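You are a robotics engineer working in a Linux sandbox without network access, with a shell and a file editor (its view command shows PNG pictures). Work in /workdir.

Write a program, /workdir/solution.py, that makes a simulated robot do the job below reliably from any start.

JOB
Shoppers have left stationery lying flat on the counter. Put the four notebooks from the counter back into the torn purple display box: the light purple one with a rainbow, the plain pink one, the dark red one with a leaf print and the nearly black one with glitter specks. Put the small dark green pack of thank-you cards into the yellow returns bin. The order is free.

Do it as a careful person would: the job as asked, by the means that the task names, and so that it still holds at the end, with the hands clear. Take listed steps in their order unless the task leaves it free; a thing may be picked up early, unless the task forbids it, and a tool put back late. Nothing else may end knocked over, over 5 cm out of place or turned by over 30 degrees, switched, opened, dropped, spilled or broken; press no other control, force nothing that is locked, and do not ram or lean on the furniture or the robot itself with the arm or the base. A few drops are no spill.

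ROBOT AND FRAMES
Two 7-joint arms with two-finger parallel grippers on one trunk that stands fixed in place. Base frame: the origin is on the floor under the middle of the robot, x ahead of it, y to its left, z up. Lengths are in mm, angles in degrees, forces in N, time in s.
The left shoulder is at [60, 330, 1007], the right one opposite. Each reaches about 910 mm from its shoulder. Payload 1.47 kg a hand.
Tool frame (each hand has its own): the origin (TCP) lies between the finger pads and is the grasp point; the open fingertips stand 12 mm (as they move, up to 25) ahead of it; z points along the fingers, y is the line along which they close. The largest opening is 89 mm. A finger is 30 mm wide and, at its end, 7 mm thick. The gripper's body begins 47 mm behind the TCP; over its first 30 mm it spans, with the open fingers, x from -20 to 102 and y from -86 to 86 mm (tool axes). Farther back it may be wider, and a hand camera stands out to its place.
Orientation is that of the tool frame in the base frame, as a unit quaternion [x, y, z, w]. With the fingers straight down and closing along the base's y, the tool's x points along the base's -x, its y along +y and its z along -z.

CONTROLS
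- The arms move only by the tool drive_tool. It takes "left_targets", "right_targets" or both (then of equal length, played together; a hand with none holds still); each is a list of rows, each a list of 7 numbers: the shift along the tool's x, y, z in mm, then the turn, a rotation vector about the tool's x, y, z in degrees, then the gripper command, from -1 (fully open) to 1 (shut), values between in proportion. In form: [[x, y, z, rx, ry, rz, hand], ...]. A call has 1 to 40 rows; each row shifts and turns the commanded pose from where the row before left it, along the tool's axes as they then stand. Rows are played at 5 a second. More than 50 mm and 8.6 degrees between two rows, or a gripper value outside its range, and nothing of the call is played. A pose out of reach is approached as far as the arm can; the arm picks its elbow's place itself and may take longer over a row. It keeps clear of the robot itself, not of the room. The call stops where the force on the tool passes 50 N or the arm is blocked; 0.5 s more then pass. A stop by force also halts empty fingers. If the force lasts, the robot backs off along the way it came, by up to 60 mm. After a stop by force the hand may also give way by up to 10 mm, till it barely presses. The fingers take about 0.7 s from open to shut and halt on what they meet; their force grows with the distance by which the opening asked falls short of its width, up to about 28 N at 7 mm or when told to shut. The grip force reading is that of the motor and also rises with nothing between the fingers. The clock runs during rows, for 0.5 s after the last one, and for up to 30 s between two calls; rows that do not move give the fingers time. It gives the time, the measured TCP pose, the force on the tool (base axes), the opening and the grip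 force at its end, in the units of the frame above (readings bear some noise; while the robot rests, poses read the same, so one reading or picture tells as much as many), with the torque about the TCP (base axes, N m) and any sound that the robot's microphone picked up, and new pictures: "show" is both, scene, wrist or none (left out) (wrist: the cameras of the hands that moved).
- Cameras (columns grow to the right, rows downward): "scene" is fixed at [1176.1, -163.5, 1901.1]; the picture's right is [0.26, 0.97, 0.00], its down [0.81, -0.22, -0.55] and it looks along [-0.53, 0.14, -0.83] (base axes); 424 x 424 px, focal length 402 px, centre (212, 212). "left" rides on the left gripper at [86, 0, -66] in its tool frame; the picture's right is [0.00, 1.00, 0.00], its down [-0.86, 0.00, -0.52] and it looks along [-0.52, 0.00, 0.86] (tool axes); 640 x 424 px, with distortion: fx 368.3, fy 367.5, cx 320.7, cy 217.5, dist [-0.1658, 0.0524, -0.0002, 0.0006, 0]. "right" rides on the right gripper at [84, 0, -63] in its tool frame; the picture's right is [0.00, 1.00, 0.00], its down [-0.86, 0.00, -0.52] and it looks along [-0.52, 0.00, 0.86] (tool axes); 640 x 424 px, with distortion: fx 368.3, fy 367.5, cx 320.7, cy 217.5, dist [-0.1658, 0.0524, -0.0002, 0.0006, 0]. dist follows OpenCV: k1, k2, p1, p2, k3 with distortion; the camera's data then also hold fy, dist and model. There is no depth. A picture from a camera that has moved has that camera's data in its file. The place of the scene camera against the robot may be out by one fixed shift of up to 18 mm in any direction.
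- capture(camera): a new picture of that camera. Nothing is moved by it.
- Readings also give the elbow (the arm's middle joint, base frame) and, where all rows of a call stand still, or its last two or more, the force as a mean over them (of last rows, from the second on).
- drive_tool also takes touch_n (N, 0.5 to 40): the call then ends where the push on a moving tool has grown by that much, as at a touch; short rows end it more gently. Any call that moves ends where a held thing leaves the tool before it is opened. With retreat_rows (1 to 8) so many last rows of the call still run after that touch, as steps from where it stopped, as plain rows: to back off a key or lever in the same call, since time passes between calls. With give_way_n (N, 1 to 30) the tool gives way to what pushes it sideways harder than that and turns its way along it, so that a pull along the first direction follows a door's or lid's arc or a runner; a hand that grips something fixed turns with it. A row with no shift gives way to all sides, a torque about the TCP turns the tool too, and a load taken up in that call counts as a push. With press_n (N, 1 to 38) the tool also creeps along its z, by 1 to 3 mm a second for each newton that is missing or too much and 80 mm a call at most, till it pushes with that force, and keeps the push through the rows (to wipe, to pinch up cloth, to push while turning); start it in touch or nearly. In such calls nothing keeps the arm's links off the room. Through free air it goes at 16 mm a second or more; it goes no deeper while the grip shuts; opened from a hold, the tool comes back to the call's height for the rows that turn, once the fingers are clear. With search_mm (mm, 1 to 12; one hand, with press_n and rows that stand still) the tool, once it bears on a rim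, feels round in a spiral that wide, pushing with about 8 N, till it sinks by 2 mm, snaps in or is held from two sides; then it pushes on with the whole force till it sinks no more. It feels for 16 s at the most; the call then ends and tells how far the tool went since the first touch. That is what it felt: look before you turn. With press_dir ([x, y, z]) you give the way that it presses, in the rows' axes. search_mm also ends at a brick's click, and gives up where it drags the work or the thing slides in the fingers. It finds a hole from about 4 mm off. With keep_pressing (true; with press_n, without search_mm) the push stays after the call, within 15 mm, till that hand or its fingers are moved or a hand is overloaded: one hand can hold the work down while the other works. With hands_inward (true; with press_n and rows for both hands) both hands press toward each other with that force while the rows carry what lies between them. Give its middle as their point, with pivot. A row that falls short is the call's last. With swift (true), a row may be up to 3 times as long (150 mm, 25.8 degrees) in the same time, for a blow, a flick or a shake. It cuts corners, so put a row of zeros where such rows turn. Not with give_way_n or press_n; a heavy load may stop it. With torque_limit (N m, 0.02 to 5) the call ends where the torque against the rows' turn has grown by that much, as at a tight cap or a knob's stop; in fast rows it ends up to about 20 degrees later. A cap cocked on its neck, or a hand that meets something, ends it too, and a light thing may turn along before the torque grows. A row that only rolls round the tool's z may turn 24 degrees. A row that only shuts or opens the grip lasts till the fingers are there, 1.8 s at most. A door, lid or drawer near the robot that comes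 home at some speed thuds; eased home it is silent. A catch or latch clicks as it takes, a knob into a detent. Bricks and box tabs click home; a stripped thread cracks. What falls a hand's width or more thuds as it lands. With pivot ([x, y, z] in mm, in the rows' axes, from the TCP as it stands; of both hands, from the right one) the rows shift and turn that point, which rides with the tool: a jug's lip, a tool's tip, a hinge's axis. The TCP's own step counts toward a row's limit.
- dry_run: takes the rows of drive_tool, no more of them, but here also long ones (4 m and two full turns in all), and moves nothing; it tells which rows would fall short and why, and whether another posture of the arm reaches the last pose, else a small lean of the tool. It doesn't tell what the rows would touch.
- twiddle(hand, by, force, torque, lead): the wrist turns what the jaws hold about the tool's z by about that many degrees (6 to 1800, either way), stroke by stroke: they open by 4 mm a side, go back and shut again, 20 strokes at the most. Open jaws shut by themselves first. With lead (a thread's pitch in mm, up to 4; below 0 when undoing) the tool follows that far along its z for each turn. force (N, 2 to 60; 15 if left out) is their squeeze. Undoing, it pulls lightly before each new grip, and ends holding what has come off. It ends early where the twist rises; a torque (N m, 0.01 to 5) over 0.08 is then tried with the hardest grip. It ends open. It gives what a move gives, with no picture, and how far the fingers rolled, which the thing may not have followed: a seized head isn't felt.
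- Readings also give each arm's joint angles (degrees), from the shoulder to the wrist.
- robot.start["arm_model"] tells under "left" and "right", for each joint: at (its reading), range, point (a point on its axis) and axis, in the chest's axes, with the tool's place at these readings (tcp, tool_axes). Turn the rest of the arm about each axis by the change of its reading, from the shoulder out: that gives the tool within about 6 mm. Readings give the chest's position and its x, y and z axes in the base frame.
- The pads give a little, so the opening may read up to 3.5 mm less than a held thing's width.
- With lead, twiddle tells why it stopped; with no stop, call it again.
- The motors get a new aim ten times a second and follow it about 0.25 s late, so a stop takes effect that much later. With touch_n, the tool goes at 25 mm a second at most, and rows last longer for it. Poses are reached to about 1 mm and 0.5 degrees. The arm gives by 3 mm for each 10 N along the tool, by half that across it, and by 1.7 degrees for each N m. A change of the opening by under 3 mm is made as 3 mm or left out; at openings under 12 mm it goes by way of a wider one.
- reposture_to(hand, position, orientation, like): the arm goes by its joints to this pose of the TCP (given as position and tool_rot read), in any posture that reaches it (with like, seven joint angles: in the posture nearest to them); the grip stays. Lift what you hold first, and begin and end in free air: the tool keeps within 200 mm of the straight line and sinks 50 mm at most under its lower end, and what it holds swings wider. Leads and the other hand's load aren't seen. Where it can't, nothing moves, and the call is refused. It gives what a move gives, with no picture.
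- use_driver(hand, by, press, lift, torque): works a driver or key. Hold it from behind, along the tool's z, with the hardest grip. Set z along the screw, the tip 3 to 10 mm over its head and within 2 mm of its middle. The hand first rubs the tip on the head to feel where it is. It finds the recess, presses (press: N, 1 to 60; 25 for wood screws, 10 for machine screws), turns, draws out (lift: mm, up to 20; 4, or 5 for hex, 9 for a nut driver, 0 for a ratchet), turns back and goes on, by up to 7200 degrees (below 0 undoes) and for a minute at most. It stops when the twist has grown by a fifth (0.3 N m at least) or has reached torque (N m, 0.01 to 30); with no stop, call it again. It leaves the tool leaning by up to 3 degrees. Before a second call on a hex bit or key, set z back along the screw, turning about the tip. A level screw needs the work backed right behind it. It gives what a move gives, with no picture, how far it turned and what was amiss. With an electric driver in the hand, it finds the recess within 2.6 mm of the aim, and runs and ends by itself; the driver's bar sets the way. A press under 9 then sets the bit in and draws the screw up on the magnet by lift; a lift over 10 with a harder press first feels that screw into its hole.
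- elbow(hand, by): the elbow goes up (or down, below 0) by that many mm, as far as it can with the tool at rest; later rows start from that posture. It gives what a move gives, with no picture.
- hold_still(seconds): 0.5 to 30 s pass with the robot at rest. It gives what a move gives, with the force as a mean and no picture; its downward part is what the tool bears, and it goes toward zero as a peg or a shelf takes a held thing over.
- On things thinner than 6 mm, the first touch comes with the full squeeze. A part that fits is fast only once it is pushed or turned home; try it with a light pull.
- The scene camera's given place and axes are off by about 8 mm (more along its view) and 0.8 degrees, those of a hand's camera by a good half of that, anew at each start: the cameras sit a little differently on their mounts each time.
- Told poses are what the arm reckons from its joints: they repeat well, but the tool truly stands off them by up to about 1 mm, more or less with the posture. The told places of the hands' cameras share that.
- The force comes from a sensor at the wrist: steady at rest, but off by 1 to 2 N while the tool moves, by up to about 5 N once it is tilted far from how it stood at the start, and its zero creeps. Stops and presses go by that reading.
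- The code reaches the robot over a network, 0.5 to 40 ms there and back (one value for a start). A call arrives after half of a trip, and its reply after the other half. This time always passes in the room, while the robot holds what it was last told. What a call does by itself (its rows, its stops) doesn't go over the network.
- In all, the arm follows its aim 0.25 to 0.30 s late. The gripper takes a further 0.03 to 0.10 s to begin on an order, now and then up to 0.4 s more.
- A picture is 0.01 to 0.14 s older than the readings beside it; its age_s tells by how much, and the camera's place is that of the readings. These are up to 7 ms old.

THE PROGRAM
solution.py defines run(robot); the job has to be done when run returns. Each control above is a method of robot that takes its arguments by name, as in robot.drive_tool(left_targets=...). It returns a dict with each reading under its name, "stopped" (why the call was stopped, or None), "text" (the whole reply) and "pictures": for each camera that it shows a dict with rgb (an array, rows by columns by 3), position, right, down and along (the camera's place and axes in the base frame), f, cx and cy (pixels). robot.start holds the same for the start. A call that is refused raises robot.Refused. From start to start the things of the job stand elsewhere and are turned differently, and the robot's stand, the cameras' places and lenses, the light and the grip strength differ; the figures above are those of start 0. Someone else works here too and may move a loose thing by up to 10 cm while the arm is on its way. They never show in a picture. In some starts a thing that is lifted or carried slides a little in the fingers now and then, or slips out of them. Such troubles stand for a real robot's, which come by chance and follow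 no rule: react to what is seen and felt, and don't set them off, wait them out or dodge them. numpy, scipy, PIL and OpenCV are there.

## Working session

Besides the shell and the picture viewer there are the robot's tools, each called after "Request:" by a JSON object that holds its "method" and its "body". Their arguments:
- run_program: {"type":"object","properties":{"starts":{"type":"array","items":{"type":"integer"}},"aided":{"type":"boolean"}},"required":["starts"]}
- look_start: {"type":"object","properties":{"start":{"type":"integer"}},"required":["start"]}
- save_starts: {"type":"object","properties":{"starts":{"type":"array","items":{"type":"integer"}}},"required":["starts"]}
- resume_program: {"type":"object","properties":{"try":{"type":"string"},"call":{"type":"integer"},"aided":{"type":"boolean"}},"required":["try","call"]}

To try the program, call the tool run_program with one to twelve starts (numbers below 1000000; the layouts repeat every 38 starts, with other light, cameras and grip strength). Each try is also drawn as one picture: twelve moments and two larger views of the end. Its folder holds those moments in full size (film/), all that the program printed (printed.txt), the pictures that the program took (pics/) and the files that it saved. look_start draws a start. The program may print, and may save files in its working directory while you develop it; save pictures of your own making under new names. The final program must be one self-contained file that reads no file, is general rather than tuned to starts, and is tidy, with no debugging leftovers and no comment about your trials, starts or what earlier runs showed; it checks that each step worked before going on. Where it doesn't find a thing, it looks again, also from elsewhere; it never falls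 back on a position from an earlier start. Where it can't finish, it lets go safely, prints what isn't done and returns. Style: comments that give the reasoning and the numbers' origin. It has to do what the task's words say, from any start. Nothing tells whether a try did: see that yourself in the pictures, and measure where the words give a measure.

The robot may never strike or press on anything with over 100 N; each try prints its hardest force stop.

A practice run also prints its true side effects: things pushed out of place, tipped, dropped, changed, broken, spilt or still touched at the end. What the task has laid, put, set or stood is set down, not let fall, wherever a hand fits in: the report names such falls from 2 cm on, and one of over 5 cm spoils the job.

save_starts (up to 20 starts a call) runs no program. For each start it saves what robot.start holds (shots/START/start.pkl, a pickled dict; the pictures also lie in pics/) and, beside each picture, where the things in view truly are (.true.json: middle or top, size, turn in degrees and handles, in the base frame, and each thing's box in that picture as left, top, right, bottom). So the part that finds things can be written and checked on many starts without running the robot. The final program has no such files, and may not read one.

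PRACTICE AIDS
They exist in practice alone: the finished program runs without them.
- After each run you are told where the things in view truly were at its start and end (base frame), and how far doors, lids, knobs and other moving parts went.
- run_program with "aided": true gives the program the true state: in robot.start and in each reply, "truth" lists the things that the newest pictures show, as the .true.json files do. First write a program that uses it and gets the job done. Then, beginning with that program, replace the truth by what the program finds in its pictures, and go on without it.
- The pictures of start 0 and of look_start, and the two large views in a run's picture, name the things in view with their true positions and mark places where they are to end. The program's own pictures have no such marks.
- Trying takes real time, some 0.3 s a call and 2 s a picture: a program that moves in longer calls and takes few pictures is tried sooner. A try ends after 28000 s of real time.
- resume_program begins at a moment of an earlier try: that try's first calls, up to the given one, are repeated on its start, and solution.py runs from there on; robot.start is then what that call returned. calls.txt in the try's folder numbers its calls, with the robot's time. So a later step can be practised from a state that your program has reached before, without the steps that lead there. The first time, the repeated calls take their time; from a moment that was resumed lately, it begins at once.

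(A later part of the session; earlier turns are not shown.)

```bash
cd /workdir && cat src/c_kin.py src/d_space.py src/e_body.py
```

```text
# -------------------------------------------------------------------------------- kinematics

def skew(v):
    return np.array([[0, -v[2], v[1]], [v[2], 0, -v[0]], [-v[1], v[0], 0]])


class Arm:
    """Forward and inverse kinematics of one arm, for many postures at once (rows of q)."""

    def __init__(self, model, chest):
        self.at = np.array(model["at"], float)
        self.low, self.high = np.array(model["range"], float).T
        self.points = np.array(model["point"], float) + chest
        self.axes = np.array([unit(a) for a in model["axis"]])
        self.tcp = np.array(model["tcp"], float) + chest
        self.tool = Rotation.from_matrix(np.array(model["tool_axes"]).T).as_matrix()
        self.shoulder = self.points[1]

        # Spheres that cover the links: (link, centre, radius). The housings of the shoulder,
        # elbow and wrist stand out sideways along their joints' axes.
        _, shoulder, upper, elbow, _, wrist, flange = self.points
        forearm = elbow + (wrist - elbow) - self.axes[4] * np.dot(wrist - elbow, self.axes[4])
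        spheres = [(2, shoulder + (upper - shoulder) * t, 60) for t in (0.3, 0.55, 0.8)]
        spheres += [(4, forearm + (wrist - forearm) * t, 52) for t in (0, 0.2, 0.4, 0.6, 0.8)]
        for side in (-1, 1):
            spheres += [(1, shoulder + side * 55 * self.axes[1], 62),
                        (3, elbow + side * 45 * self.axes[3], 58),
                        (4, wrist + side * 45 * self.axes[5], 48)]
        spheres += [(5, flange - self.tool[:, 2] * d, 46) for d in (10, 55, 100)]
        self.links, self.centres, self.radii = (np.array(column) for column in zip(*spheres))

    def frames(self, q):
        """The motion (rotation, shift) of each link since the model's own posture."""
        angles = np.radians(np.atleast_2d(q) - self.at)
        rot, shift = np.tile(np.eye(3), (len(angles), 1, 1)), np.zeros((len(angles), 3))
        rots, shifts = [], []
        for angle, axis, point in zip(angles.T, self.axes, self.points):
            k = skew(axis)
            moved = rot @ (np.eye(3) + np.sin(angle)[:, None, None] * k
                           + (1 - np.cos(angle))[:, None, None] * (k @ k))
            rot, shift = moved, shift + rot @ point - moved @ point
            rots.append(rot)
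            shifts.append(shift)
        return np.stack(rots, 1), np.stack(shifts, 1)

    def pose(self, q):
        rots, shifts = self.frames(q)
        return rots[:, 6] @ self.tcp + shifts[:, 6], rots[:, 6] @ self.tool

    def spheres(self, q):
        rots, shifts = self.frames(q)
        return np.einsum("nkij,kj->nki", rots[:, self.links], self.centres) + shifts[:, self.links]

    def solve(self, q, position, rotation, rounds, centring=False):
        """Damped least squares from q. Returns the postures and what they miss by, in mm."""
        lever = 200.0  # mm of position that a radian of orientation counts for
        q = np.array(q, float)
        middle, half = (self.high + self.low) / 2, (self.high - self.low) / 2
        for i in range(rounds + 1):
            rots, shifts = self.frames(q)
            tcp = rots[:, 6] @ self.tcp + shifts[:, 6]
            twist = Rotation.from_matrix(rotation @ (rots[:, 6] @ self.tool).transpose(0, 2, 1))
            error = np.concatenate([position - tcp, twist.as_rotvec() * lever], 1)
            if i == rounds:
                return q, np.linalg.norm(error, axis=1)
            joint_axes = np.einsum("nkij,kj->nki", rots, self.axes)
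            joints = np.einsum("nkij,kj->nki", rots, self.points) + shifts
            jac = np.concatenate([np.cross(joint_axes, tcp[:, None] - joints), joint_axes * lever], 2)
            jac = jac.transpose(0, 2, 1)
            inverse = np.linalg.solve(jac @ jac.transpose(0, 2, 1) + 60 * np.eye(6), jac).transpose(0, 2, 1)
            # With centring, the spare seventh freedom keeps the joints off their stops.
            drift = -0.12 * ((q - middle) / half) ** 9 * (centring and i < rounds - 2)
            error = error - np.einsum("nij,nj->ni", jac, drift)
            step = np.degrees(drift + np.einsum("nij,nj->ni", inverse, error))
            step *= np.minimum(1, 25 / np.maximum(abs(step).max(1, keepdims=True), 1e-9))
            q = np.clip(q + step, self.low + 2, self.high - 2)


# ------------------------------------------------------------------------------------- space

ORIGIN = np.zeros(3)


def solid(place, xs, ys, zs, pad=0.0):
    """An upright block given in a place's frame, swollen by pad."""
    low, high = np.array([xs, ys, zs], float).T
    return np.array([*from_place(place, (low + high) / 2), place[2], *(high - low) / 2, pad])


def ball(centre, radius):
    return np.array([*centre, 0, 0, 0, 0, radius])


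# The robot's stand: base plate, camera mast and the two arms' columns.
STAND = [solid(ORIGIN, (-130, 160), (-455, 455), (680, 740)),
         solid(ORIGIN, (-100, -100), (0, 0), (740, 1900), 30),
         solid(ORIGIN, (60, 60), (330, 330), (740, 960), 62),
         solid(ORIGIN, (60, 60), (-330, -330), (740, 960), 62)]

# What stands fixed on and around the counter, in the counter's frame, measured from pictures.
FURNITURE = (((0, 760), (-2000, 0), (0, TOP), 0),  # the counter itself
             ((-22, 0), (-2000, 0), (0, 800), 0),  # drawer handles
             ((265, 570), (-865, -620), (TOP, 918), 3),  # price checker, less the rim next to the bin
             ((525, 660), (-860, -600), (915, 1160), 15),  # its display
             ((355, 545), (-1050, -910), (TOP, 965), 10),  # printer
             ((435, 600), (-345, -35), (TOP, 925), 3),  # tray behind the box
             ((325, 800), (10, 1200), (0, 1700), 15),  # shelves beside the counter
             ((190, 800), (10, 1200), (0, 680), 15),  # their deeper lower boards
             ((630, 800), (-2000, 0), (1060, 1700), 15))  # pegboard with hooks


def container_solids(kind, place, pad=2.0):
    if kind == "bin":
        x, y, high = BIN_X, BIN_Y, (TOP, TOP + BIN_HIGH)
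        return ([solid(place, (s * x, s * x), (-y, y), high, pad + 1) for s in (-0.985, 0.985)]
                + [solid(place, (-x, x), (s * y, s * y), high, pad + 1) for s in (-0.985, 0.985)])
    x, y = BOX_X - 1, BOX_Y - 1
    parts = [((x, x), (-y, y), BOX_BACK), ((-FLAP_REACH, -x), (-BOX_GAP, BOX_GAP), FLAP_HIGH),
             ((-x, -x), (BOX_GAP, y), BOX_FRONT), ((-x, -x), (-y, -BOX_GAP), BOX_FRONT)]
    for side in (-y, y):  # the sloping side walls, in two steps
        parts += [((-x, 20), (side, side), (BOX_FRONT + BOX_BACK) / 2 + 3),
                  ((20, x), (side, side), BOX_BACK)]
    return [solid(place, xs, ys, (TOP, TOP + high), pad + 1) for xs, ys, high in parts]


def clearance(solids, centres, radii):
    """For each row of spheres, its least distance from the solids; 100 stands for more."""
    least = np.full(len(centres), 100.0)
    low, high = centres.min((0, 1)), centres.max((0, 1))
    for block in solids:
        reach = np.hypot(*block[4:6]), np.hypot(*block[4:6]), block[6]
        apart = np.maximum(low - block[:3], block[:3] - high) - reach
        if apart.max() < 100 + block[7] + radii.max():
            out = abs(into_place(block[[0, 1, 3]], centres) - UP * block[2]) - block[4:7]
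            distance = np.linalg.norm(np.maximum(out, 0), axis=-1) + np.minimum(out.max(-1), 0)
            least = np.minimum(least, (distance - radii).min(-1) - block[7])
    return least


def fingertip(gap):
    """How far the fingertips stand ahead of the TCP: the fingers swing forward as they shut."""
    return np.interp(gap, (0, 20, 40, 67, 89), (24.4, 24, 22.5, 19.3, 12))


@dataclass(frozen=True)
class Load:
    """A flat thing in the jaws; it lies in the tool's x-z plane."""
    flat: Flat
    depth: float  # how far the fingertips reach over it

    @property
    def ahead(self):
        """From the TCP to its free edge."""
        return fingertip(self.flat.thick) - self.depth + self.flat.along

    @property
    def middle(self):
        return np.array([0, 0, self.ahead - self.flat.along / 2])


def hand_shape(gap, load=None):
    """Spheres (x, y, z, radius) in the tool's frame that cover the hand and its load."""
    tip = fingertip(gap)
    knuckle = np.interp(gap, (6, 40, 89), (55, 68, 86)), np.interp(gap, (6, 40, 89), (-41, -48, -66))
    finger = [(x, gap / 2 + 3.5, tip - 4, 4) for x in (-10, 0, 10)]
    for x in (-8, 8):
        finger += [(x, gap / 2 + 6.5, tip - back, 7) for back in (16, 28, 40)]
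        link = np.linspace((gap / 2 + 12, tip - 46), (knuckle[0] - 9, knuckle[1] - 4), 3)
        finger += [(x, y, z, 10) for y, z in (*link, ((knuckle[0] + 32) / 2, knuckle[1] - 16))]
    shape = finger + [(x, -y, z, r) for x, y, z, r in finger]
    shape += [(0, y, -70, 24) for y in (-27, 0, 27)]  # body
    shape += [(0, y, z, 36) for y in (-15, 15) for z in (-100, -130)]
    shape += [(78, 0, -72, 30), (46, 0, -88, 26)]  # camera and its bracket
    if load is not None:
        r = load.flat.thick / 2 + 0.5
        side, front, back = load.flat.across / 2 - r, load.ahead - r, load.ahead - load.flat.along + r
        shape += [(x, 0, z, r) for x in (-side, side) for z in np.linspace(back, front, 12)]
        shape += [(x, 0, z, r) for x in np.linspace(-side, side, 9)[1:-1] for z in (back, front)]
    return np.array(shape, float)


def placed(shape, positions, rotations):
    """The centres and radii of a shape's spheres at each of these tool poses."""
    return positions[:, None] + shape[:, :3] @ rotations.transpose(0, 2, 1), shape[:, 3]


def between(start, end, pace):
    """Poses from just after start to end, no more than pace (mm, degrees) apart."""
    twist = Rotation.from_matrix(start[1].T @ end[1]).as_rotvec(degrees=True)
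    count = max(1, np.linalg.norm(end[0] - start[0]) / pace[0], np.linalg.norm(twist) / pace[1])
    shares = np.linspace(0, 1, int(np.ceil(count)) + 1)[1:, None]
    return (start[0] + shares * (end[0] - start[0]),
            start[1] @ Rotation.from_rotvec(shares * twist, degrees=True).as_matrix())


# ------------------------------------------------------------------------------------ motion

WRIST, WRIST_REACH = 247.0, 720.0  # from the TCP back to the wrist; from the shoulder out to it
JOINT_ROOM = 13.0  # nearer to a stop than this, the arm's own planner swings the elbow about
TRAVEL_ROOM, LINK_ROOM, HAND_ROOM = 25.0, 12.0, 2.0  # clearances kept
PARKED = np.array([-130.0, -12, 0, 75, 0, 87, 0])
JOINT_WEIGHTS = np.array([1.0, 1.0, 0.8, 0.8, 0.5, 0.5, 0.3])  # how far each joint swings things


@dataclass
class Move:
    """A way of doing a step: tool poses to be run straight through, each with its hand shape."""
    hand: str
    steps: list  # of (position, rotation, shape)
    cost: float = 0.0
    detail: object = None


class Body:
    """The robot's two arms: readings, collision checks, planning and moving."""

    def __init__(self, robot):
        self.robot, self.state = robot, robot.start
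        chest = np.array(self.state["chest position"])
        self.arms = {hand: Arm(self.state["arm_model"][hand], chest) for hand in HANDS}
        self.asked = {hand: self.gap(hand) for hand in HANDS}  # the openings last ordered
        self.loads = dict.fromkeys(HANDS)
        self.room = []  # the solids around the robot
        self.random = np.random.default_rng(0)

    def pose(self, hand):
        return (np.array(self.state[hand + "_position"], float),
                Rotation.from_quat(self.state[hand + "_tool_rot"]).as_matrix())

    def joints(self, hand):
        return np.array(self.state[hand + "_joint angles"], float)

    def gap(self, hand):
        return self.state[hand + "_finger_gap"]

    def shape(self, hand):
        return hand_shape(self.gap(hand), self.loads[hand])

    def spheres(self, hand):
        """The centres and radii of the spheres that cover an arm as it now stands."""
        arm, (position, rotation) = self.arms[hand], self.pose(hand)
        centres, radii = placed(self.shape(hand), position[None], rotation[None])
        return np.vstack([arm.spheres(self.joints(hand))[0], centres[0]]), np.r_[arm.radii, radii]

    def view(self, picture, counter):
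        columns = lattice([60], [-330, 330], np.arange(760, 1000, 45))
        centres, radii = zip(*map(self.spheres, HANDS), (columns, np.full(len(columns), 62)))
        return View(picture, np.concatenate(centres), np.concatenate(radii), counter)

    def solids(self, hand, alone):
        """What this arm has to avoid; alone, the other arm is taken to be out of the way."""
        others = [] if alone else zip(*self.spheres(other(hand)))
        return self.room + STAND + [ball(c, r + 15) for c, r in others if r >= 10]

    def link_room(self, hand, q, solids):
        """The clearance of the links from the solids, and of the hand from its own upper arm."""
        arm = self.arms[hand]
        centres = arm.spheres(q)
        upper = arm.links < 3  # these always touch their own column
        room = clearance(solids, centres[:, ~upper], arm.radii[~upper])
        room = np.minimum(room, clearance(self.room + STAND[:2], centres[:, upper], arm.radii[upper]))
        parts, radii = placed(np.array([[0, 0, -40, 70], [70, 0, -75, 40]]), *arm.pose(q))
        apart = np.linalg.norm(parts[:, :, None] - centres[:, None, arm.links < 4], axis=-1)
        return np.minimum(room, (apart - radii[:, None] - arm.radii[arm.links < 4]).min((1, 2)))

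    # ---- planning

    def entries(self, move, slack=0.0, here=False):
        """The postures from which a move can be run through, each with a cost, best first.
        slack asks for more room all round; here, for the posture that the arm is in."""
        arm, solids = self.arms[move.hand], self.solids(move.hand, alone=True)
        if any(np.linalg.norm(p - r[:, 2] * WRIST - arm.shoulder) > WRIST_REACH for p, r, _ in move.steps):
            return []
        track = [move.steps[0][:2]]
        for start, end in zip([move.steps[0]] + move.steps, move.steps):
            if clearance(solids, *placed(end[2], *between(start, end, (8, 3)))).min() < HAND_ROOM:
                return []
            track += zip(*between(start, end, (45, 14)))
        now = self.joints(move.hand)
        seeds = np.vstack([now, now + self.random.normal(0, 20, (5, 7)),
                           self.random.uniform(arm.low, arm.high, (42, 7)) * 0.8])
        entry, miss = arm.solve([now], *track[0], 6) if here else arm.solve(seeds, *track[0], 22, True)
        entry = entry[miss < 1.5]
        entry = entry[np.unique(np.round(entry / 15), axis=0, return_index=True)[1]]
        q, worst = entry, np.zeros(len(entry))
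        for position, rotation in track[1:]:  # the robot follows rows by least joint motion, too
            if not len(q):
                break
            moved, miss = arm.solve(q, position, rotation, 3)
            stops = np.minimum(moved - arm.low, arm.high - moved).min(1) - JOINT_ROOM - slack
            room = self.link_room(move.hand, moved, solids) - LINK_ROOM - slack
            swing = abs(moved - q).max(1)
            worst = np.maximum(worst, 6 * np.maximum(25 - stops, 0) + 3 * np.maximum(50 - room, 0)
                               + 10 * np.maximum(swing - 15, 0))
            good = (miss < 1.5) & (stops > 0) & (room > 0) & (swing < 28)
            entry, q, worst = entry[good], moved[good], worst[good]
        awkward = 3 * np.maximum(-35 - entry[:, 1], 0)  # the robot avoids leaning far back
        costs = worst + awkward + np.linalg.norm((entry - now) * JOINT_WEIGHTS, axis=1)
        return [(costs[i], entry[i]) for i in np.argsort(costs)]

    def rank(self, moves, patience=25, **options):
        """The feasible ones among the moves as (cost, move, posture), cheapest first."""
        found, since = [], 0
        for move in sorted(moves, key=lambda m: m.cost):
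            if found and (since > patience or move.cost > found[0][0]):
                break
            found += [(move.cost + cost, move, q) for cost, q in self.entries(move, **options)[:2]]
            found.sort(key=lambda f: f[0])
            since += bool(found)
        return found

    def route(self, hand, goal, growth, within):
        """Postures that lead to the goal through free air, or None. A lazy roadmap: the shortest
        chain of random postures is checked, and a blocked link is struck out, till one is clear.
        growth: mm of clearance to be gained per degree away from a tight end. within: a further
        clearance to be kept, as a function of the load's middle."""
        arm, start, shape = self.arms[hand], self.joints(hand), self.shape(hand)
        solids = self.solids(hand, alone=False)

        def room(q):
            positions, rotations = arm.pose(q)
            least = np.minimum(self.link_room(hand, q, solids),
                               clearance(solids, *placed(shape, positions, rotations)))
            if within is None:
                return least
            return np.minimum(least, within(positions + rotations @ self.loads[hand].middle))

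        ends = np.array([start, goal])
        tight = room(ends) - 4

        def clear(q):
            away = abs(q[:, None] - ends).max(2)
            return room(q) >= np.minimum(TRAVEL_ROOM, (tight + growth * away).min(1))

        def passable(a, b):
            return clear(np.linspace(a, b, int(abs(b - a).max() / 2.5) + 2)).all()

        if passable(start, goal):
            return [goal]
        shares = self.random.uniform(0, 1, (400, 1))
        spreads = self.random.choice([10, 20, 35, 55], (400, 1))
        nodes = start + shares * (goal - start) + spreads * self.random.normal(size=(400, 7))
        nodes = np.clip(nodes, arm.low + 5, arm.high - 5)
        nodes = np.vstack([ends, nodes[clear(nodes)][:150]])
        lengths = np.linalg.norm((nodes[:, None] - nodes) * JOINT_WEIGHTS, axis=2) ** 1.1 + 10
        checked = set()
        for _ in range(400):
            before = dijkstra(lengths, indices=1, return_predecessors=True)[1]
            chain = [0]
            while before[chain[-1]] >= 0:
                chain.append(before[chain[-1]])
            if len(chain) < 2:
                break
            for a, b in zip(chain, chain[1:]):
                if (a, b) not in checked and not passable(nodes[a], nodes[b]):
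                    lengths[a, b] = lengths[b, a] = 0  # no link
                    break
                checked.add((a, b))
            else:
                return list(nodes[chain[1:]])
        return None

    # ---- moving

    def rows(self, hand, poses, pace):
        pose, rows = self.pose(hand), []
        for end in poses:
            for position, rotation in zip(*between(pose, end, pace)):
                twist = Rotation.from_matrix(pose[1].T @ rotation).as_rotvec(degrees=True)
                grip = np.clip(1 - self.asked[hand] / 44.4, -1, 1)  # 88.8 mm when fully open
                rows.append([float(v) for v in (*pose[1].T @ (position - pose[0]), *twist, grip)])
                pose = position, rotation
        return rows

    def glide(self, hand, poses, pace=(35, 7), **options):
        """Moves straight through the poses. With touch_n, tells whether it ended at a touch."""
        rows = self.rows(hand, poses, pace)
        for first in range(0, len(rows), 40):
            self.state = self.robot.drive_tool(**{hand + "_targets": rows[first:first + 40]}, **options)
            self.check_load(hand)
            if self.state["stopped"] and "touch_n" in options:
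                return True
            if self.state["stopped"]:
                raise Trouble(self.state["stopped"])
        if np.linalg.norm(self.pose(hand)[0] - poses[-1][0]) > 12:
            raise Trouble(f"the {hand} hand fell short")
        return False

    def grip(self, hand, gap):
        self.asked[hand] = gap
        if abs(self.gap(hand) - gap) > 3:
            self.state = self.robot.drive_tool(**{hand + "_targets": self.rows(hand, [self.pose(hand)], (1, 1))})

    def check_load(self, hand):
        """The shut jaws read the thing's thickness, less up to 3.5 mm, for as long as it is there."""
        load = self.loads[hand]
        if load is not None and self.state["stopped"]:
            self.state = self.robot.hold_still(seconds=0.5) | {"stopped": self.state["stopped"]}
        if load is not None and not 2.5 < self.gap(hand) < load.flat.thick + 4:
            self.loads[hand] = None
            raise Dropped(f"the {load.flat.name} is not in the {hand} hand")

    def hop(self, hand, q):
        """Goes to a posture; tells whether the robot took it rather than another with that pose."""
        (position,), (rotation,) = self.arms[hand].pose(q)
        self.state = self.robot.reposture_to(
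            hand=hand, position=position.tolist(), like=q.tolist(),
            orientation=Rotation.from_matrix(rotation).as_quat().tolist())
        self.check_load(hand)
        if self.state["stopped"]:
            raise Trouble(self.state["stopped"])
        return self.is_at(hand, q)

    def is_at(self, hand, q):
        arm, now = self.arms[hand], self.joints(hand)
        return (np.linalg.norm(arm.spheres(now) - arm.spheres(q), axis=-1).max() < 40
                and abs(now - q).max() < 25)

    def travel(self, hand, goal, within=None):
        """Takes an arm through free air to a posture, in hops short enough to keep to the route."""
        for growth in (0.7, 0.7, 0.1, 0.1, 0.1):
            route = self.route(hand, goal, growth, within if growth > 0.5 else None)
            if route is None:
                continue
            hops = []
            for a, b in zip([self.joints(hand)] + route, route):
                span = abs((b - a) * np.maximum(JOINT_WEIGHTS, 0.6)).max()
                hops += list(np.linspace(a, b, int(span / 60) + 2)[1:]) if span > 1 else []
            with contextlib.suppress(self.robot.Refused):
                if all(self.hop(hand, q) for q in hops[:-1]):
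                    if hops:
                        self.hop(hand, hops[-1])
                    return True
        return False

    def park(self, hand):
        """Folds an arm away, over its own column and turned to the back, clear of the other."""
        away = np.linalg.norm(self.pose(hand)[0] - self.arms[hand].pose(PARKED)[0][0])
        return away < 30 or self.travel(hand, PARKED)

    def can_run(self, move):
        """Whether a move runs from the present posture, by this model and by the robot's own."""
        if not self.entries(move, -6, here=True):
            return False
        rows = self.rows(move.hand, move.steps, (400, 90))[:40]
        return not self.robot.dry_run(**{move.hand + "_targets": rows}).get(move.hand + " hand would fall short")

    def begin(self, moves, within=None):
        """Takes an arm to the start of the best of the moves that proves feasible; returns it."""
        for _, move, q in self.rank(moves)[:6]:
            if not self.park(other(move.hand)):  # the two are in each other's way
                self.park(move.hand)
            if self.park(other(move.hand)) and self.travel(move.hand, q, within) and self.can_run(move):
                return move
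        raise Trouble("no arm has a way to do this step")

    def back_off(self, hand):
        """After a mishap: out along the roomiest of a few short ways."""
        position, rotation = self.pose(hand)
        solids, shape = self.solids(hand, alone=False), self.shape(hand)
        ways = [[(position - rotation[:, 2] * back, rotation),
                 (position - rotation[:, 2] * back + UP * up, rotation)]
                for back, up in ((0, 0), (0, 110), (60, 60), (110, 0))]

        def room(way):
            rooms = [clearance(solids, *placed(shape, *between(a, b, (8, 3))))
                     for a, b in zip([(position, rotation)] + way, way)]
            return 3 * min(np.concatenate(rooms).min(), 5) + min(rooms[-1][-1], 60)

        with contextlib.suppress(Trouble, self.robot.Refused):
            self.glide(hand, max(ways, key=room), (15, 5))
```

```bash
cd /workdir && cat src/f_lane.py src/g_plan.py
```

```text
# ----------------------------------------------------------------------------------- sliding

def separation(places, half, place, size):
    """How far rectangles at these places keep from another one; below 0 they overlap."""
    dx, dy = places[:, 0] - place[0], places[:, 1] - place[1]
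    own, its = np.radians(places[:, 2]), np.radians(place[2])
    c, s = abs(np.cos(own - its)), abs(np.sin(own - its))
    gaps = []
    for yaw, a, b in ((own, half, size), (its, size, half)):
        gaps += [abs(dx * np.cos(yaw) + dy * np.sin(yaw)) - a[0] - b[0] * c - b[1] * s,
                 abs(dy * np.cos(yaw) - dx * np.sin(yaw)) - a[1] - b[0] * s - b[1] * c]
    return np.max(gaps, 0)


class Lane:
    """The cheapest ways to slide one thing across the counter, in the counter's frame."""
    PITCH = np.array([10.0, 15.0, 15.0])

    def __init__(self, flat, start, fixed, loose, shoulders):
        """fixed and loose: (place, half sizes) of what must not be met, and of the other things."""
        self.half, self.start = (flat.length / 2, flat.width / 2), start
        self.fixed, self.loose, self.shoulders = fixed, loose, shoulders
        ticks = [np.arange(low, high, pitch) for low, high, pitch in zip(
            (20, -1500, 0), (max(200, start[0] + 60), -20, 180), self.PITCH)]
        self.grid = lattice(*ticks)
        index = np.arange(len(self.grid)).reshape([len(t) for t in ticks])
        ends = np.array([np.roll(index, step, (0, 1, 2)).ravel() for step in
                         ((1, 0, 0), (0, 1, 0), (1, 1, 0), (1, -1, 0), (0, 0, 1))]).ravel()
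        starts = np.tile(index.ravel(), 5)
        near = np.abs(self.grid[starts, :2] - self.grid[ends, :2]).max(1) < 20  # only yaw wraps round
        starts, ends, strain = starts[near], ends[near], self.strain(self.grid)
        efforts = self.length(self.grid[starts], self.grid[ends]) * (strain[starts] + strain[ends]) / 2
        links = sparse.csr_matrix((efforts, (starts, ends)), shape=(index.size, index.size))
        self.costs, self.before = dijkstra(links, directed=False, indices=self.node(start),
                                           return_predecessors=True)

    def node(self, place):
        apart = self.grid - place
        apart[:, 2] = wrap(apart[:, 2], 180)
        return np.argmin(((apart / self.PITCH) ** 2).sum(1))

    def strain(self, places):
        """The cost of each mm at these places: 1 in the open, steeply more toward any contact."""
        strain = 1 + ramp(places[:, 0], 75, 25) + 2 * np.maximum(0, np.maximum(20 - places[:, 0], places[:, 1] + 55))
        for others, room, weight in ((self.fixed, 28, 6.0), (self.loose, 16, 2.0)):
            for place, size in others:
                gap = separation(places, self.half, place, size)
                strain += weight * (ramp(gap, room, 0) ** 2 + np.maximum(2 - gap, 0))
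        return strain

    def length(self, a, b):
        """A degree counts as a mm, but for much more where no hand reaches well enough to twist."""
        reach = np.linalg.norm(a[:, None, :2] - self.shoulders, axis=2).min(1)
        return (np.linalg.norm((b - a)[:, :2], axis=1)
                + abs(wrap(b - a, 180)[:, 2]) * (1 + 6 * ramp(reach, 600, 760)))

    def efforts(self, places):
        strain = self.strain(places)
        return np.cumsum(self.length(places[:-1], places[1:]) * (strain[:-1] + strain[1:]) / 2)

    def strokes(self, goal):
        """The ends of straight strokes that lead toward the goal, each with what is left after it."""
        chain = [self.node(goal)]
        while self.before[chain[-1]] >= 0:
            chain.append(self.before[chain[-1]])
        path = np.vstack([self.start, self.grid[chain[-2:0:-1]], goal])
        path[:, 2] = np.unwrap(path[:, 2], period=180)
        efforts = self.efforts(path)
        return [(end, efforts[-1] - effort) for end, effort in zip(path[1:], efforts)
                if self.efforts(np.linspace(self.start, end, 60))[-1] < 1.1 * effort + 15]


# ------------------------------------------------------------------------------------- moves

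CAMERA, CAMERA_TILT = np.array([85.0, 0, -65]), 31.0  # on the hand, from the robot's data
PINCH_GAP = 40.0  # leaves 15 mm above and below the thing as the fingers go round it
EDGE_ROOM = 7.0  # between the lower fingertip and the counter's front
PINCH_DEPTH = {"box": (23, 32, 38), "bin": (17, 23, 30)}  # least, planned and most
TIP_HALF = 9.0  # half the width of a fingertip's very end
RELEASE_GAP, LAY_GAP = 16.0, 32.0
LEAN = 6.0  # a 7 by 152 mm notebook tips over from 2.6 degrees on, so it surely falls to the wall
FEET = (47.0, 63.0)  # from a side wall to the first and second notebook: room for the outer finger


def look_moves(hand, shoulder, point, distance):
    """Poses from which the hand's camera looks at a point, the more steeply the better."""
    shape, out = hand_shape(89), bearing(point - shoulder)
    for tilt, spin, farther in itertools.product((0, 20, 40, 55), range(0, 360, 45), (0, 120)):
        along = turn(heading(out - 90), tilt) @ -UP
        rotation = axes(along, heading(out + spin)) @ turn((0, 1, 0), CAMERA_TILT)
        position = point - along * (distance + farther) - rotation @ CAMERA
        yield Move(hand, [(position, rotation, shape)], 3 * tilt + farther / 2)


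def holds(flat, twist):
    """Where two fingertips may press: (spot on the cover, direction of the line between them,
    gap). They twist a thing only when spread across one end: pressed in the middle, it grips
    the counter at all four corners, with more leverage than the fingers have."""
    ends = [((s * (flat.length / 2 - 23), 0), 90, 84 - 108 + flat.width) for s in (1, -1)]
    sides = [((0, s * (flat.width / 2 - 22)), 0, 89) for s in (1, -1)]
    middle = [((0, 0), line, 60) for line in range(0, 180, 30)]
    return ends + (sides if twist < 20 else []) + (middle if twist < 3 else [])


def stroke_moves(hand, shoulder, flat, counter, start, end):
    """Ways to press a thing's cover and slide it from start to end (in the counter's frame)."""
    count = max(np.hypot(*(end - start)[:2]) / 40, abs(end[2] - start[2]) / 8)
    places = [combine(counter, p) for p in np.linspace(start, end, int(count) + 2)]
    for spot, line, gap in holds(flat, abs(end[2] - start[2])):
        tips = np.array(spot) + np.outer((-1, 1), heading(line)[:2]) * (gap / 2 + 3.5)
        tips = into_place(counter, [from_place(place, tips) for place in places])
        if tips[..., 0].min() < 14 or tips[..., 1].max() > -14:  # past an edge they would tip it up
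            continue
        shape = hand_shape(gap)
        for flip, tilt in itertools.product((0, 180), (0, 18, -18, 33, -33, 46, -46)):
            own = axes(-UP, heading(line + flip + 90)) @ turn((0, 1, 0), tilt)
            # A tilted fingertip bears on its corner, which lies lower than its middle.
            height = TOP + flat.thick + TIP_HALF * abs(np.sin(np.radians(tilt)))
            steps = []
            for place in places:
                rotation = turn(UP, place[2]) @ own
                steps.append((from_place(place, (*spot, height)) - rotation[:, 2] * fingertip(gap),
                              rotation, shape))
            (first, r0, _), (last, r1, _) = steps[0], steps[-1]
            if tilt and np.dot(r0[:2, 2], unit(first - shoulder)[:2]) < -0.05 and np.hypot(*(first - shoulder)[:2]) > 400:
                continue  # far out, only a lean toward the shoulder helps
            # Before and after, the hand stands back so that its camera sees the whole cover.
            before, after = (np.array([*place[:2], TOP]) + rotation @ (20, 0, -185)
                             for place, rotation in ((places[0], r0), (places[-1], r1)))
            steps = [(before, r0, shape), (first + UP * 22, r0, shape), *steps,
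                     (last + UP * 22, r1, shape), (after, r1, shape)]
            yield Move(hand, steps, 2.5 * abs(tilt) + 25 * (line != 90 or gap < 70), gap)


def pinch_moves(hand, flat, counter, place):
    """Ways to pinch and lift a thing that lies at this place (in the counter's frame), if it
    overhangs far enough. The lower finger, 30 mm wide, has to pass the counter's front."""
    slant = wrap(place[2] + flat.pinch_yaw, 180)
    if abs(slant) > 42:
        return
    inside = (place[0] + EDGE_ROOM + 15 * abs(np.sin(np.radians(slant)))) / np.cos(np.radians(slant))
    least, _, most = PINCH_DEPTH[flat.home]
    load = Load(flat, min(flat.along / 2 - inside, most))
    if load.depth < least:
        return
    ahead = heading(counter[2] + slant)
    grasp = from_place(counter, (*place[:2], TOP + flat.thick / 2 + 0.5)) - ahead * load.middle[2]
    empty, full = hand_shape(PINCH_GAP), hand_shape(flat.thick, load)
    for side in (90, -90):
        rotation = axes(ahead, heading(counter[2] + slant + side))
        yield Move(hand, [(grasp + ahead * forth + UP * up, rotation, shape) for forth, up, shape in (
            (-50, 90, empty), (-50, 0, empty), (-3, 0, empty), (0, 20, hand_shape(flat.thick)),
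            (30, 30, full), (35, 95, full))], 0.0, (load, grasp))


def stand_moves(hand, shoulder, load, box, counts):
    """Ways to stand a notebook in the box, leaning toward a side wall. It comes in through the
    torn front or from above, if need be tilted in its own plane for reach."""
    full, empty = hand_shape(load.flat.thick, load), hand_shape(RELEASE_GAP)
    toward = np.sign(into_place(box, shoulder)[0])
    for side, facing, tilt in itertools.product((1, -1), (0, 180), (0, 15, 30, 45)):
        if counts[side] == len(FEET):
            continue
        foot = side * (BOX_Y - WALL - FEET[counts[side]])

        def pose(x, y, lift, pitch, lean, shape=full):
            """x and y: of the notebook's lower edge, as it would stand without the pitch."""
            upright = turn((1, 0, 0), -side * lean) @ axes(-UP, heading(facing))
            rotation = turn((0, 1, 0), toward * pitch) @ upright
            drop = (load.flat.along * np.cos(np.radians(pitch)) + load.flat.across * np.sin(np.radians(pitch))) / 2
            middle = (x, y, TOP + WALL + lift + drop) + side * np.sin(np.radians(lean)) * load.flat.along / 2 * np.array([0, 1, 0])
            return from_place(box, middle - rotation @ load.middle), turn(UP, box[2]) @ rotation, shape

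        down = [pose(0, foot, 14, 0, LEAN), pose(0, foot, 2, 0, LEAN), pose(0, foot, 45, 0, LEAN, empty),
                pose(toward * 40, foot / 2, 80, tilt / 2, 0, empty)]
        front = [pose(-215, 0, 55, tilt, 0), pose(-110, 0, 42, tilt, 0), pose(-25, 0, 40, tilt / 2, 0),
                 pose(0, 0, 25, 0, 0)]
        above = [pose(toward * tilt * 1.5, foot / 2, 195, tilt, 0), pose(toward * tilt / 3, foot / 2, 110, tilt / 1.5, 0),
                 pose(0, foot / 2, 40, tilt / 6, 0)]
        for way, cost in ((front, 0), (above, 80)):
            yield Move(hand, way + down, cost + 3 * tilt + 150 * counts[side], side)


def pitched(ahead, angle, side):
    """The fingers pointing ahead and down by angle, closing up and down, the camera to one side."""
    return axes(turn(np.cross(UP, ahead), angle) @ ahead, turn(UP, side) @ ahead)


def lay_moves(hand, load, bin_):
    """Ways to set the pack's free edge down by one wall of the bin, with the hand as flat as the
    opposite wall allows. Lengthwise there is more room to let the held edge down afterwards."""
    flat = load.flat
    full = hand_shape(flat.thick, load)
    for yaw in range(0, 360, 10):
        c, s = abs(heading(yaw)[:2])
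        spare = (np.array([BIN_X, BIN_Y]) - WALL - 7
                 - flat.along / 2 * np.array([c, s]) - flat.across / 2 * np.array([s, c]))
        middle = np.minimum(60 * np.array([c, s]), spare) * np.sign(heading(yaw)[:2])
        ahead = heading(bin_[2] + yaw)
        foot = from_place(bin_, (*middle, TOP + WALL + 3)) + ahead * flat.along / 2
        for side, pitch in itertools.product((90, -90), (42, 46, 51, 57)):
            steps = []
            for back, up, flatter in ((45, 115, 10), (15, 60, 3), (0, 14, 0), (0, 3, 0)):
                rotation = pitched(ahead, pitch - flatter, side)
                steps.append((foot - ahead * back + UP * up - rotation[:, 2] * load.ahead, rotation, full))
            cost = 12 * abs(pitch - 46) + 100 * (s > c) + 14 * (11 - min(spare.min(), 11))
            yield Move(hand, steps, cost, (ahead, side))


def release_moves(hand, pose, load, ahead, side):
    """Ways for the lower finger to let the pack's held edge down and get out from under it. The
    cost follows the height from which that edge is left to drop."""
    along, shape = load.flat.along, hand_shape(LAY_GAP)
    foot = pose[0] + pose[1][:, 2] * load.ahead
    pitch = np.degrees(np.arcsin(-pose[1][2, 2]))

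    def step(back, up, angle):
        rotation = pitched(ahead, angle, side)
        lower = rotation[:, 1] * -np.sign(rotation[:2, 1] @ ahead[:2]) * LAY_GAP / 2
        return foot - ahead * back + UP * up - lower - rotation[:, 2] * fingertip(LAY_GAP), rotation, shape

    for steep, back, up in itertools.product((82, 72, 62, 52), (108, 100, 90, 78), (10, 22, 36, 50)):
        drop = max(up, np.sqrt(max(along ** 2 - back ** 2, 0)))
        yield Move(hand, [(*pose, shape), step(back * 0.75, (up + 45) / 2, (pitch + 2 * steep) / 3),
                          step(back, up, steep), step(back + 6, up + 45, steep),
                          step(back + 25, 125, (pitch + steep) / 2 - 8)], 30 * drop + 5 * up, LAY_GAP)
    # Where there is no room or reach for that, the fingers just part and draw back.
    shape = hand_shape(RELEASE_GAP)
    yield Move(hand, [(pose[0] - pose[1][:, 2] * back + UP * up, pose[1], shape)
                      for back, up in ((0, 0), (28, 0), (75, 30))], 3000, RELEASE_GAP)
```

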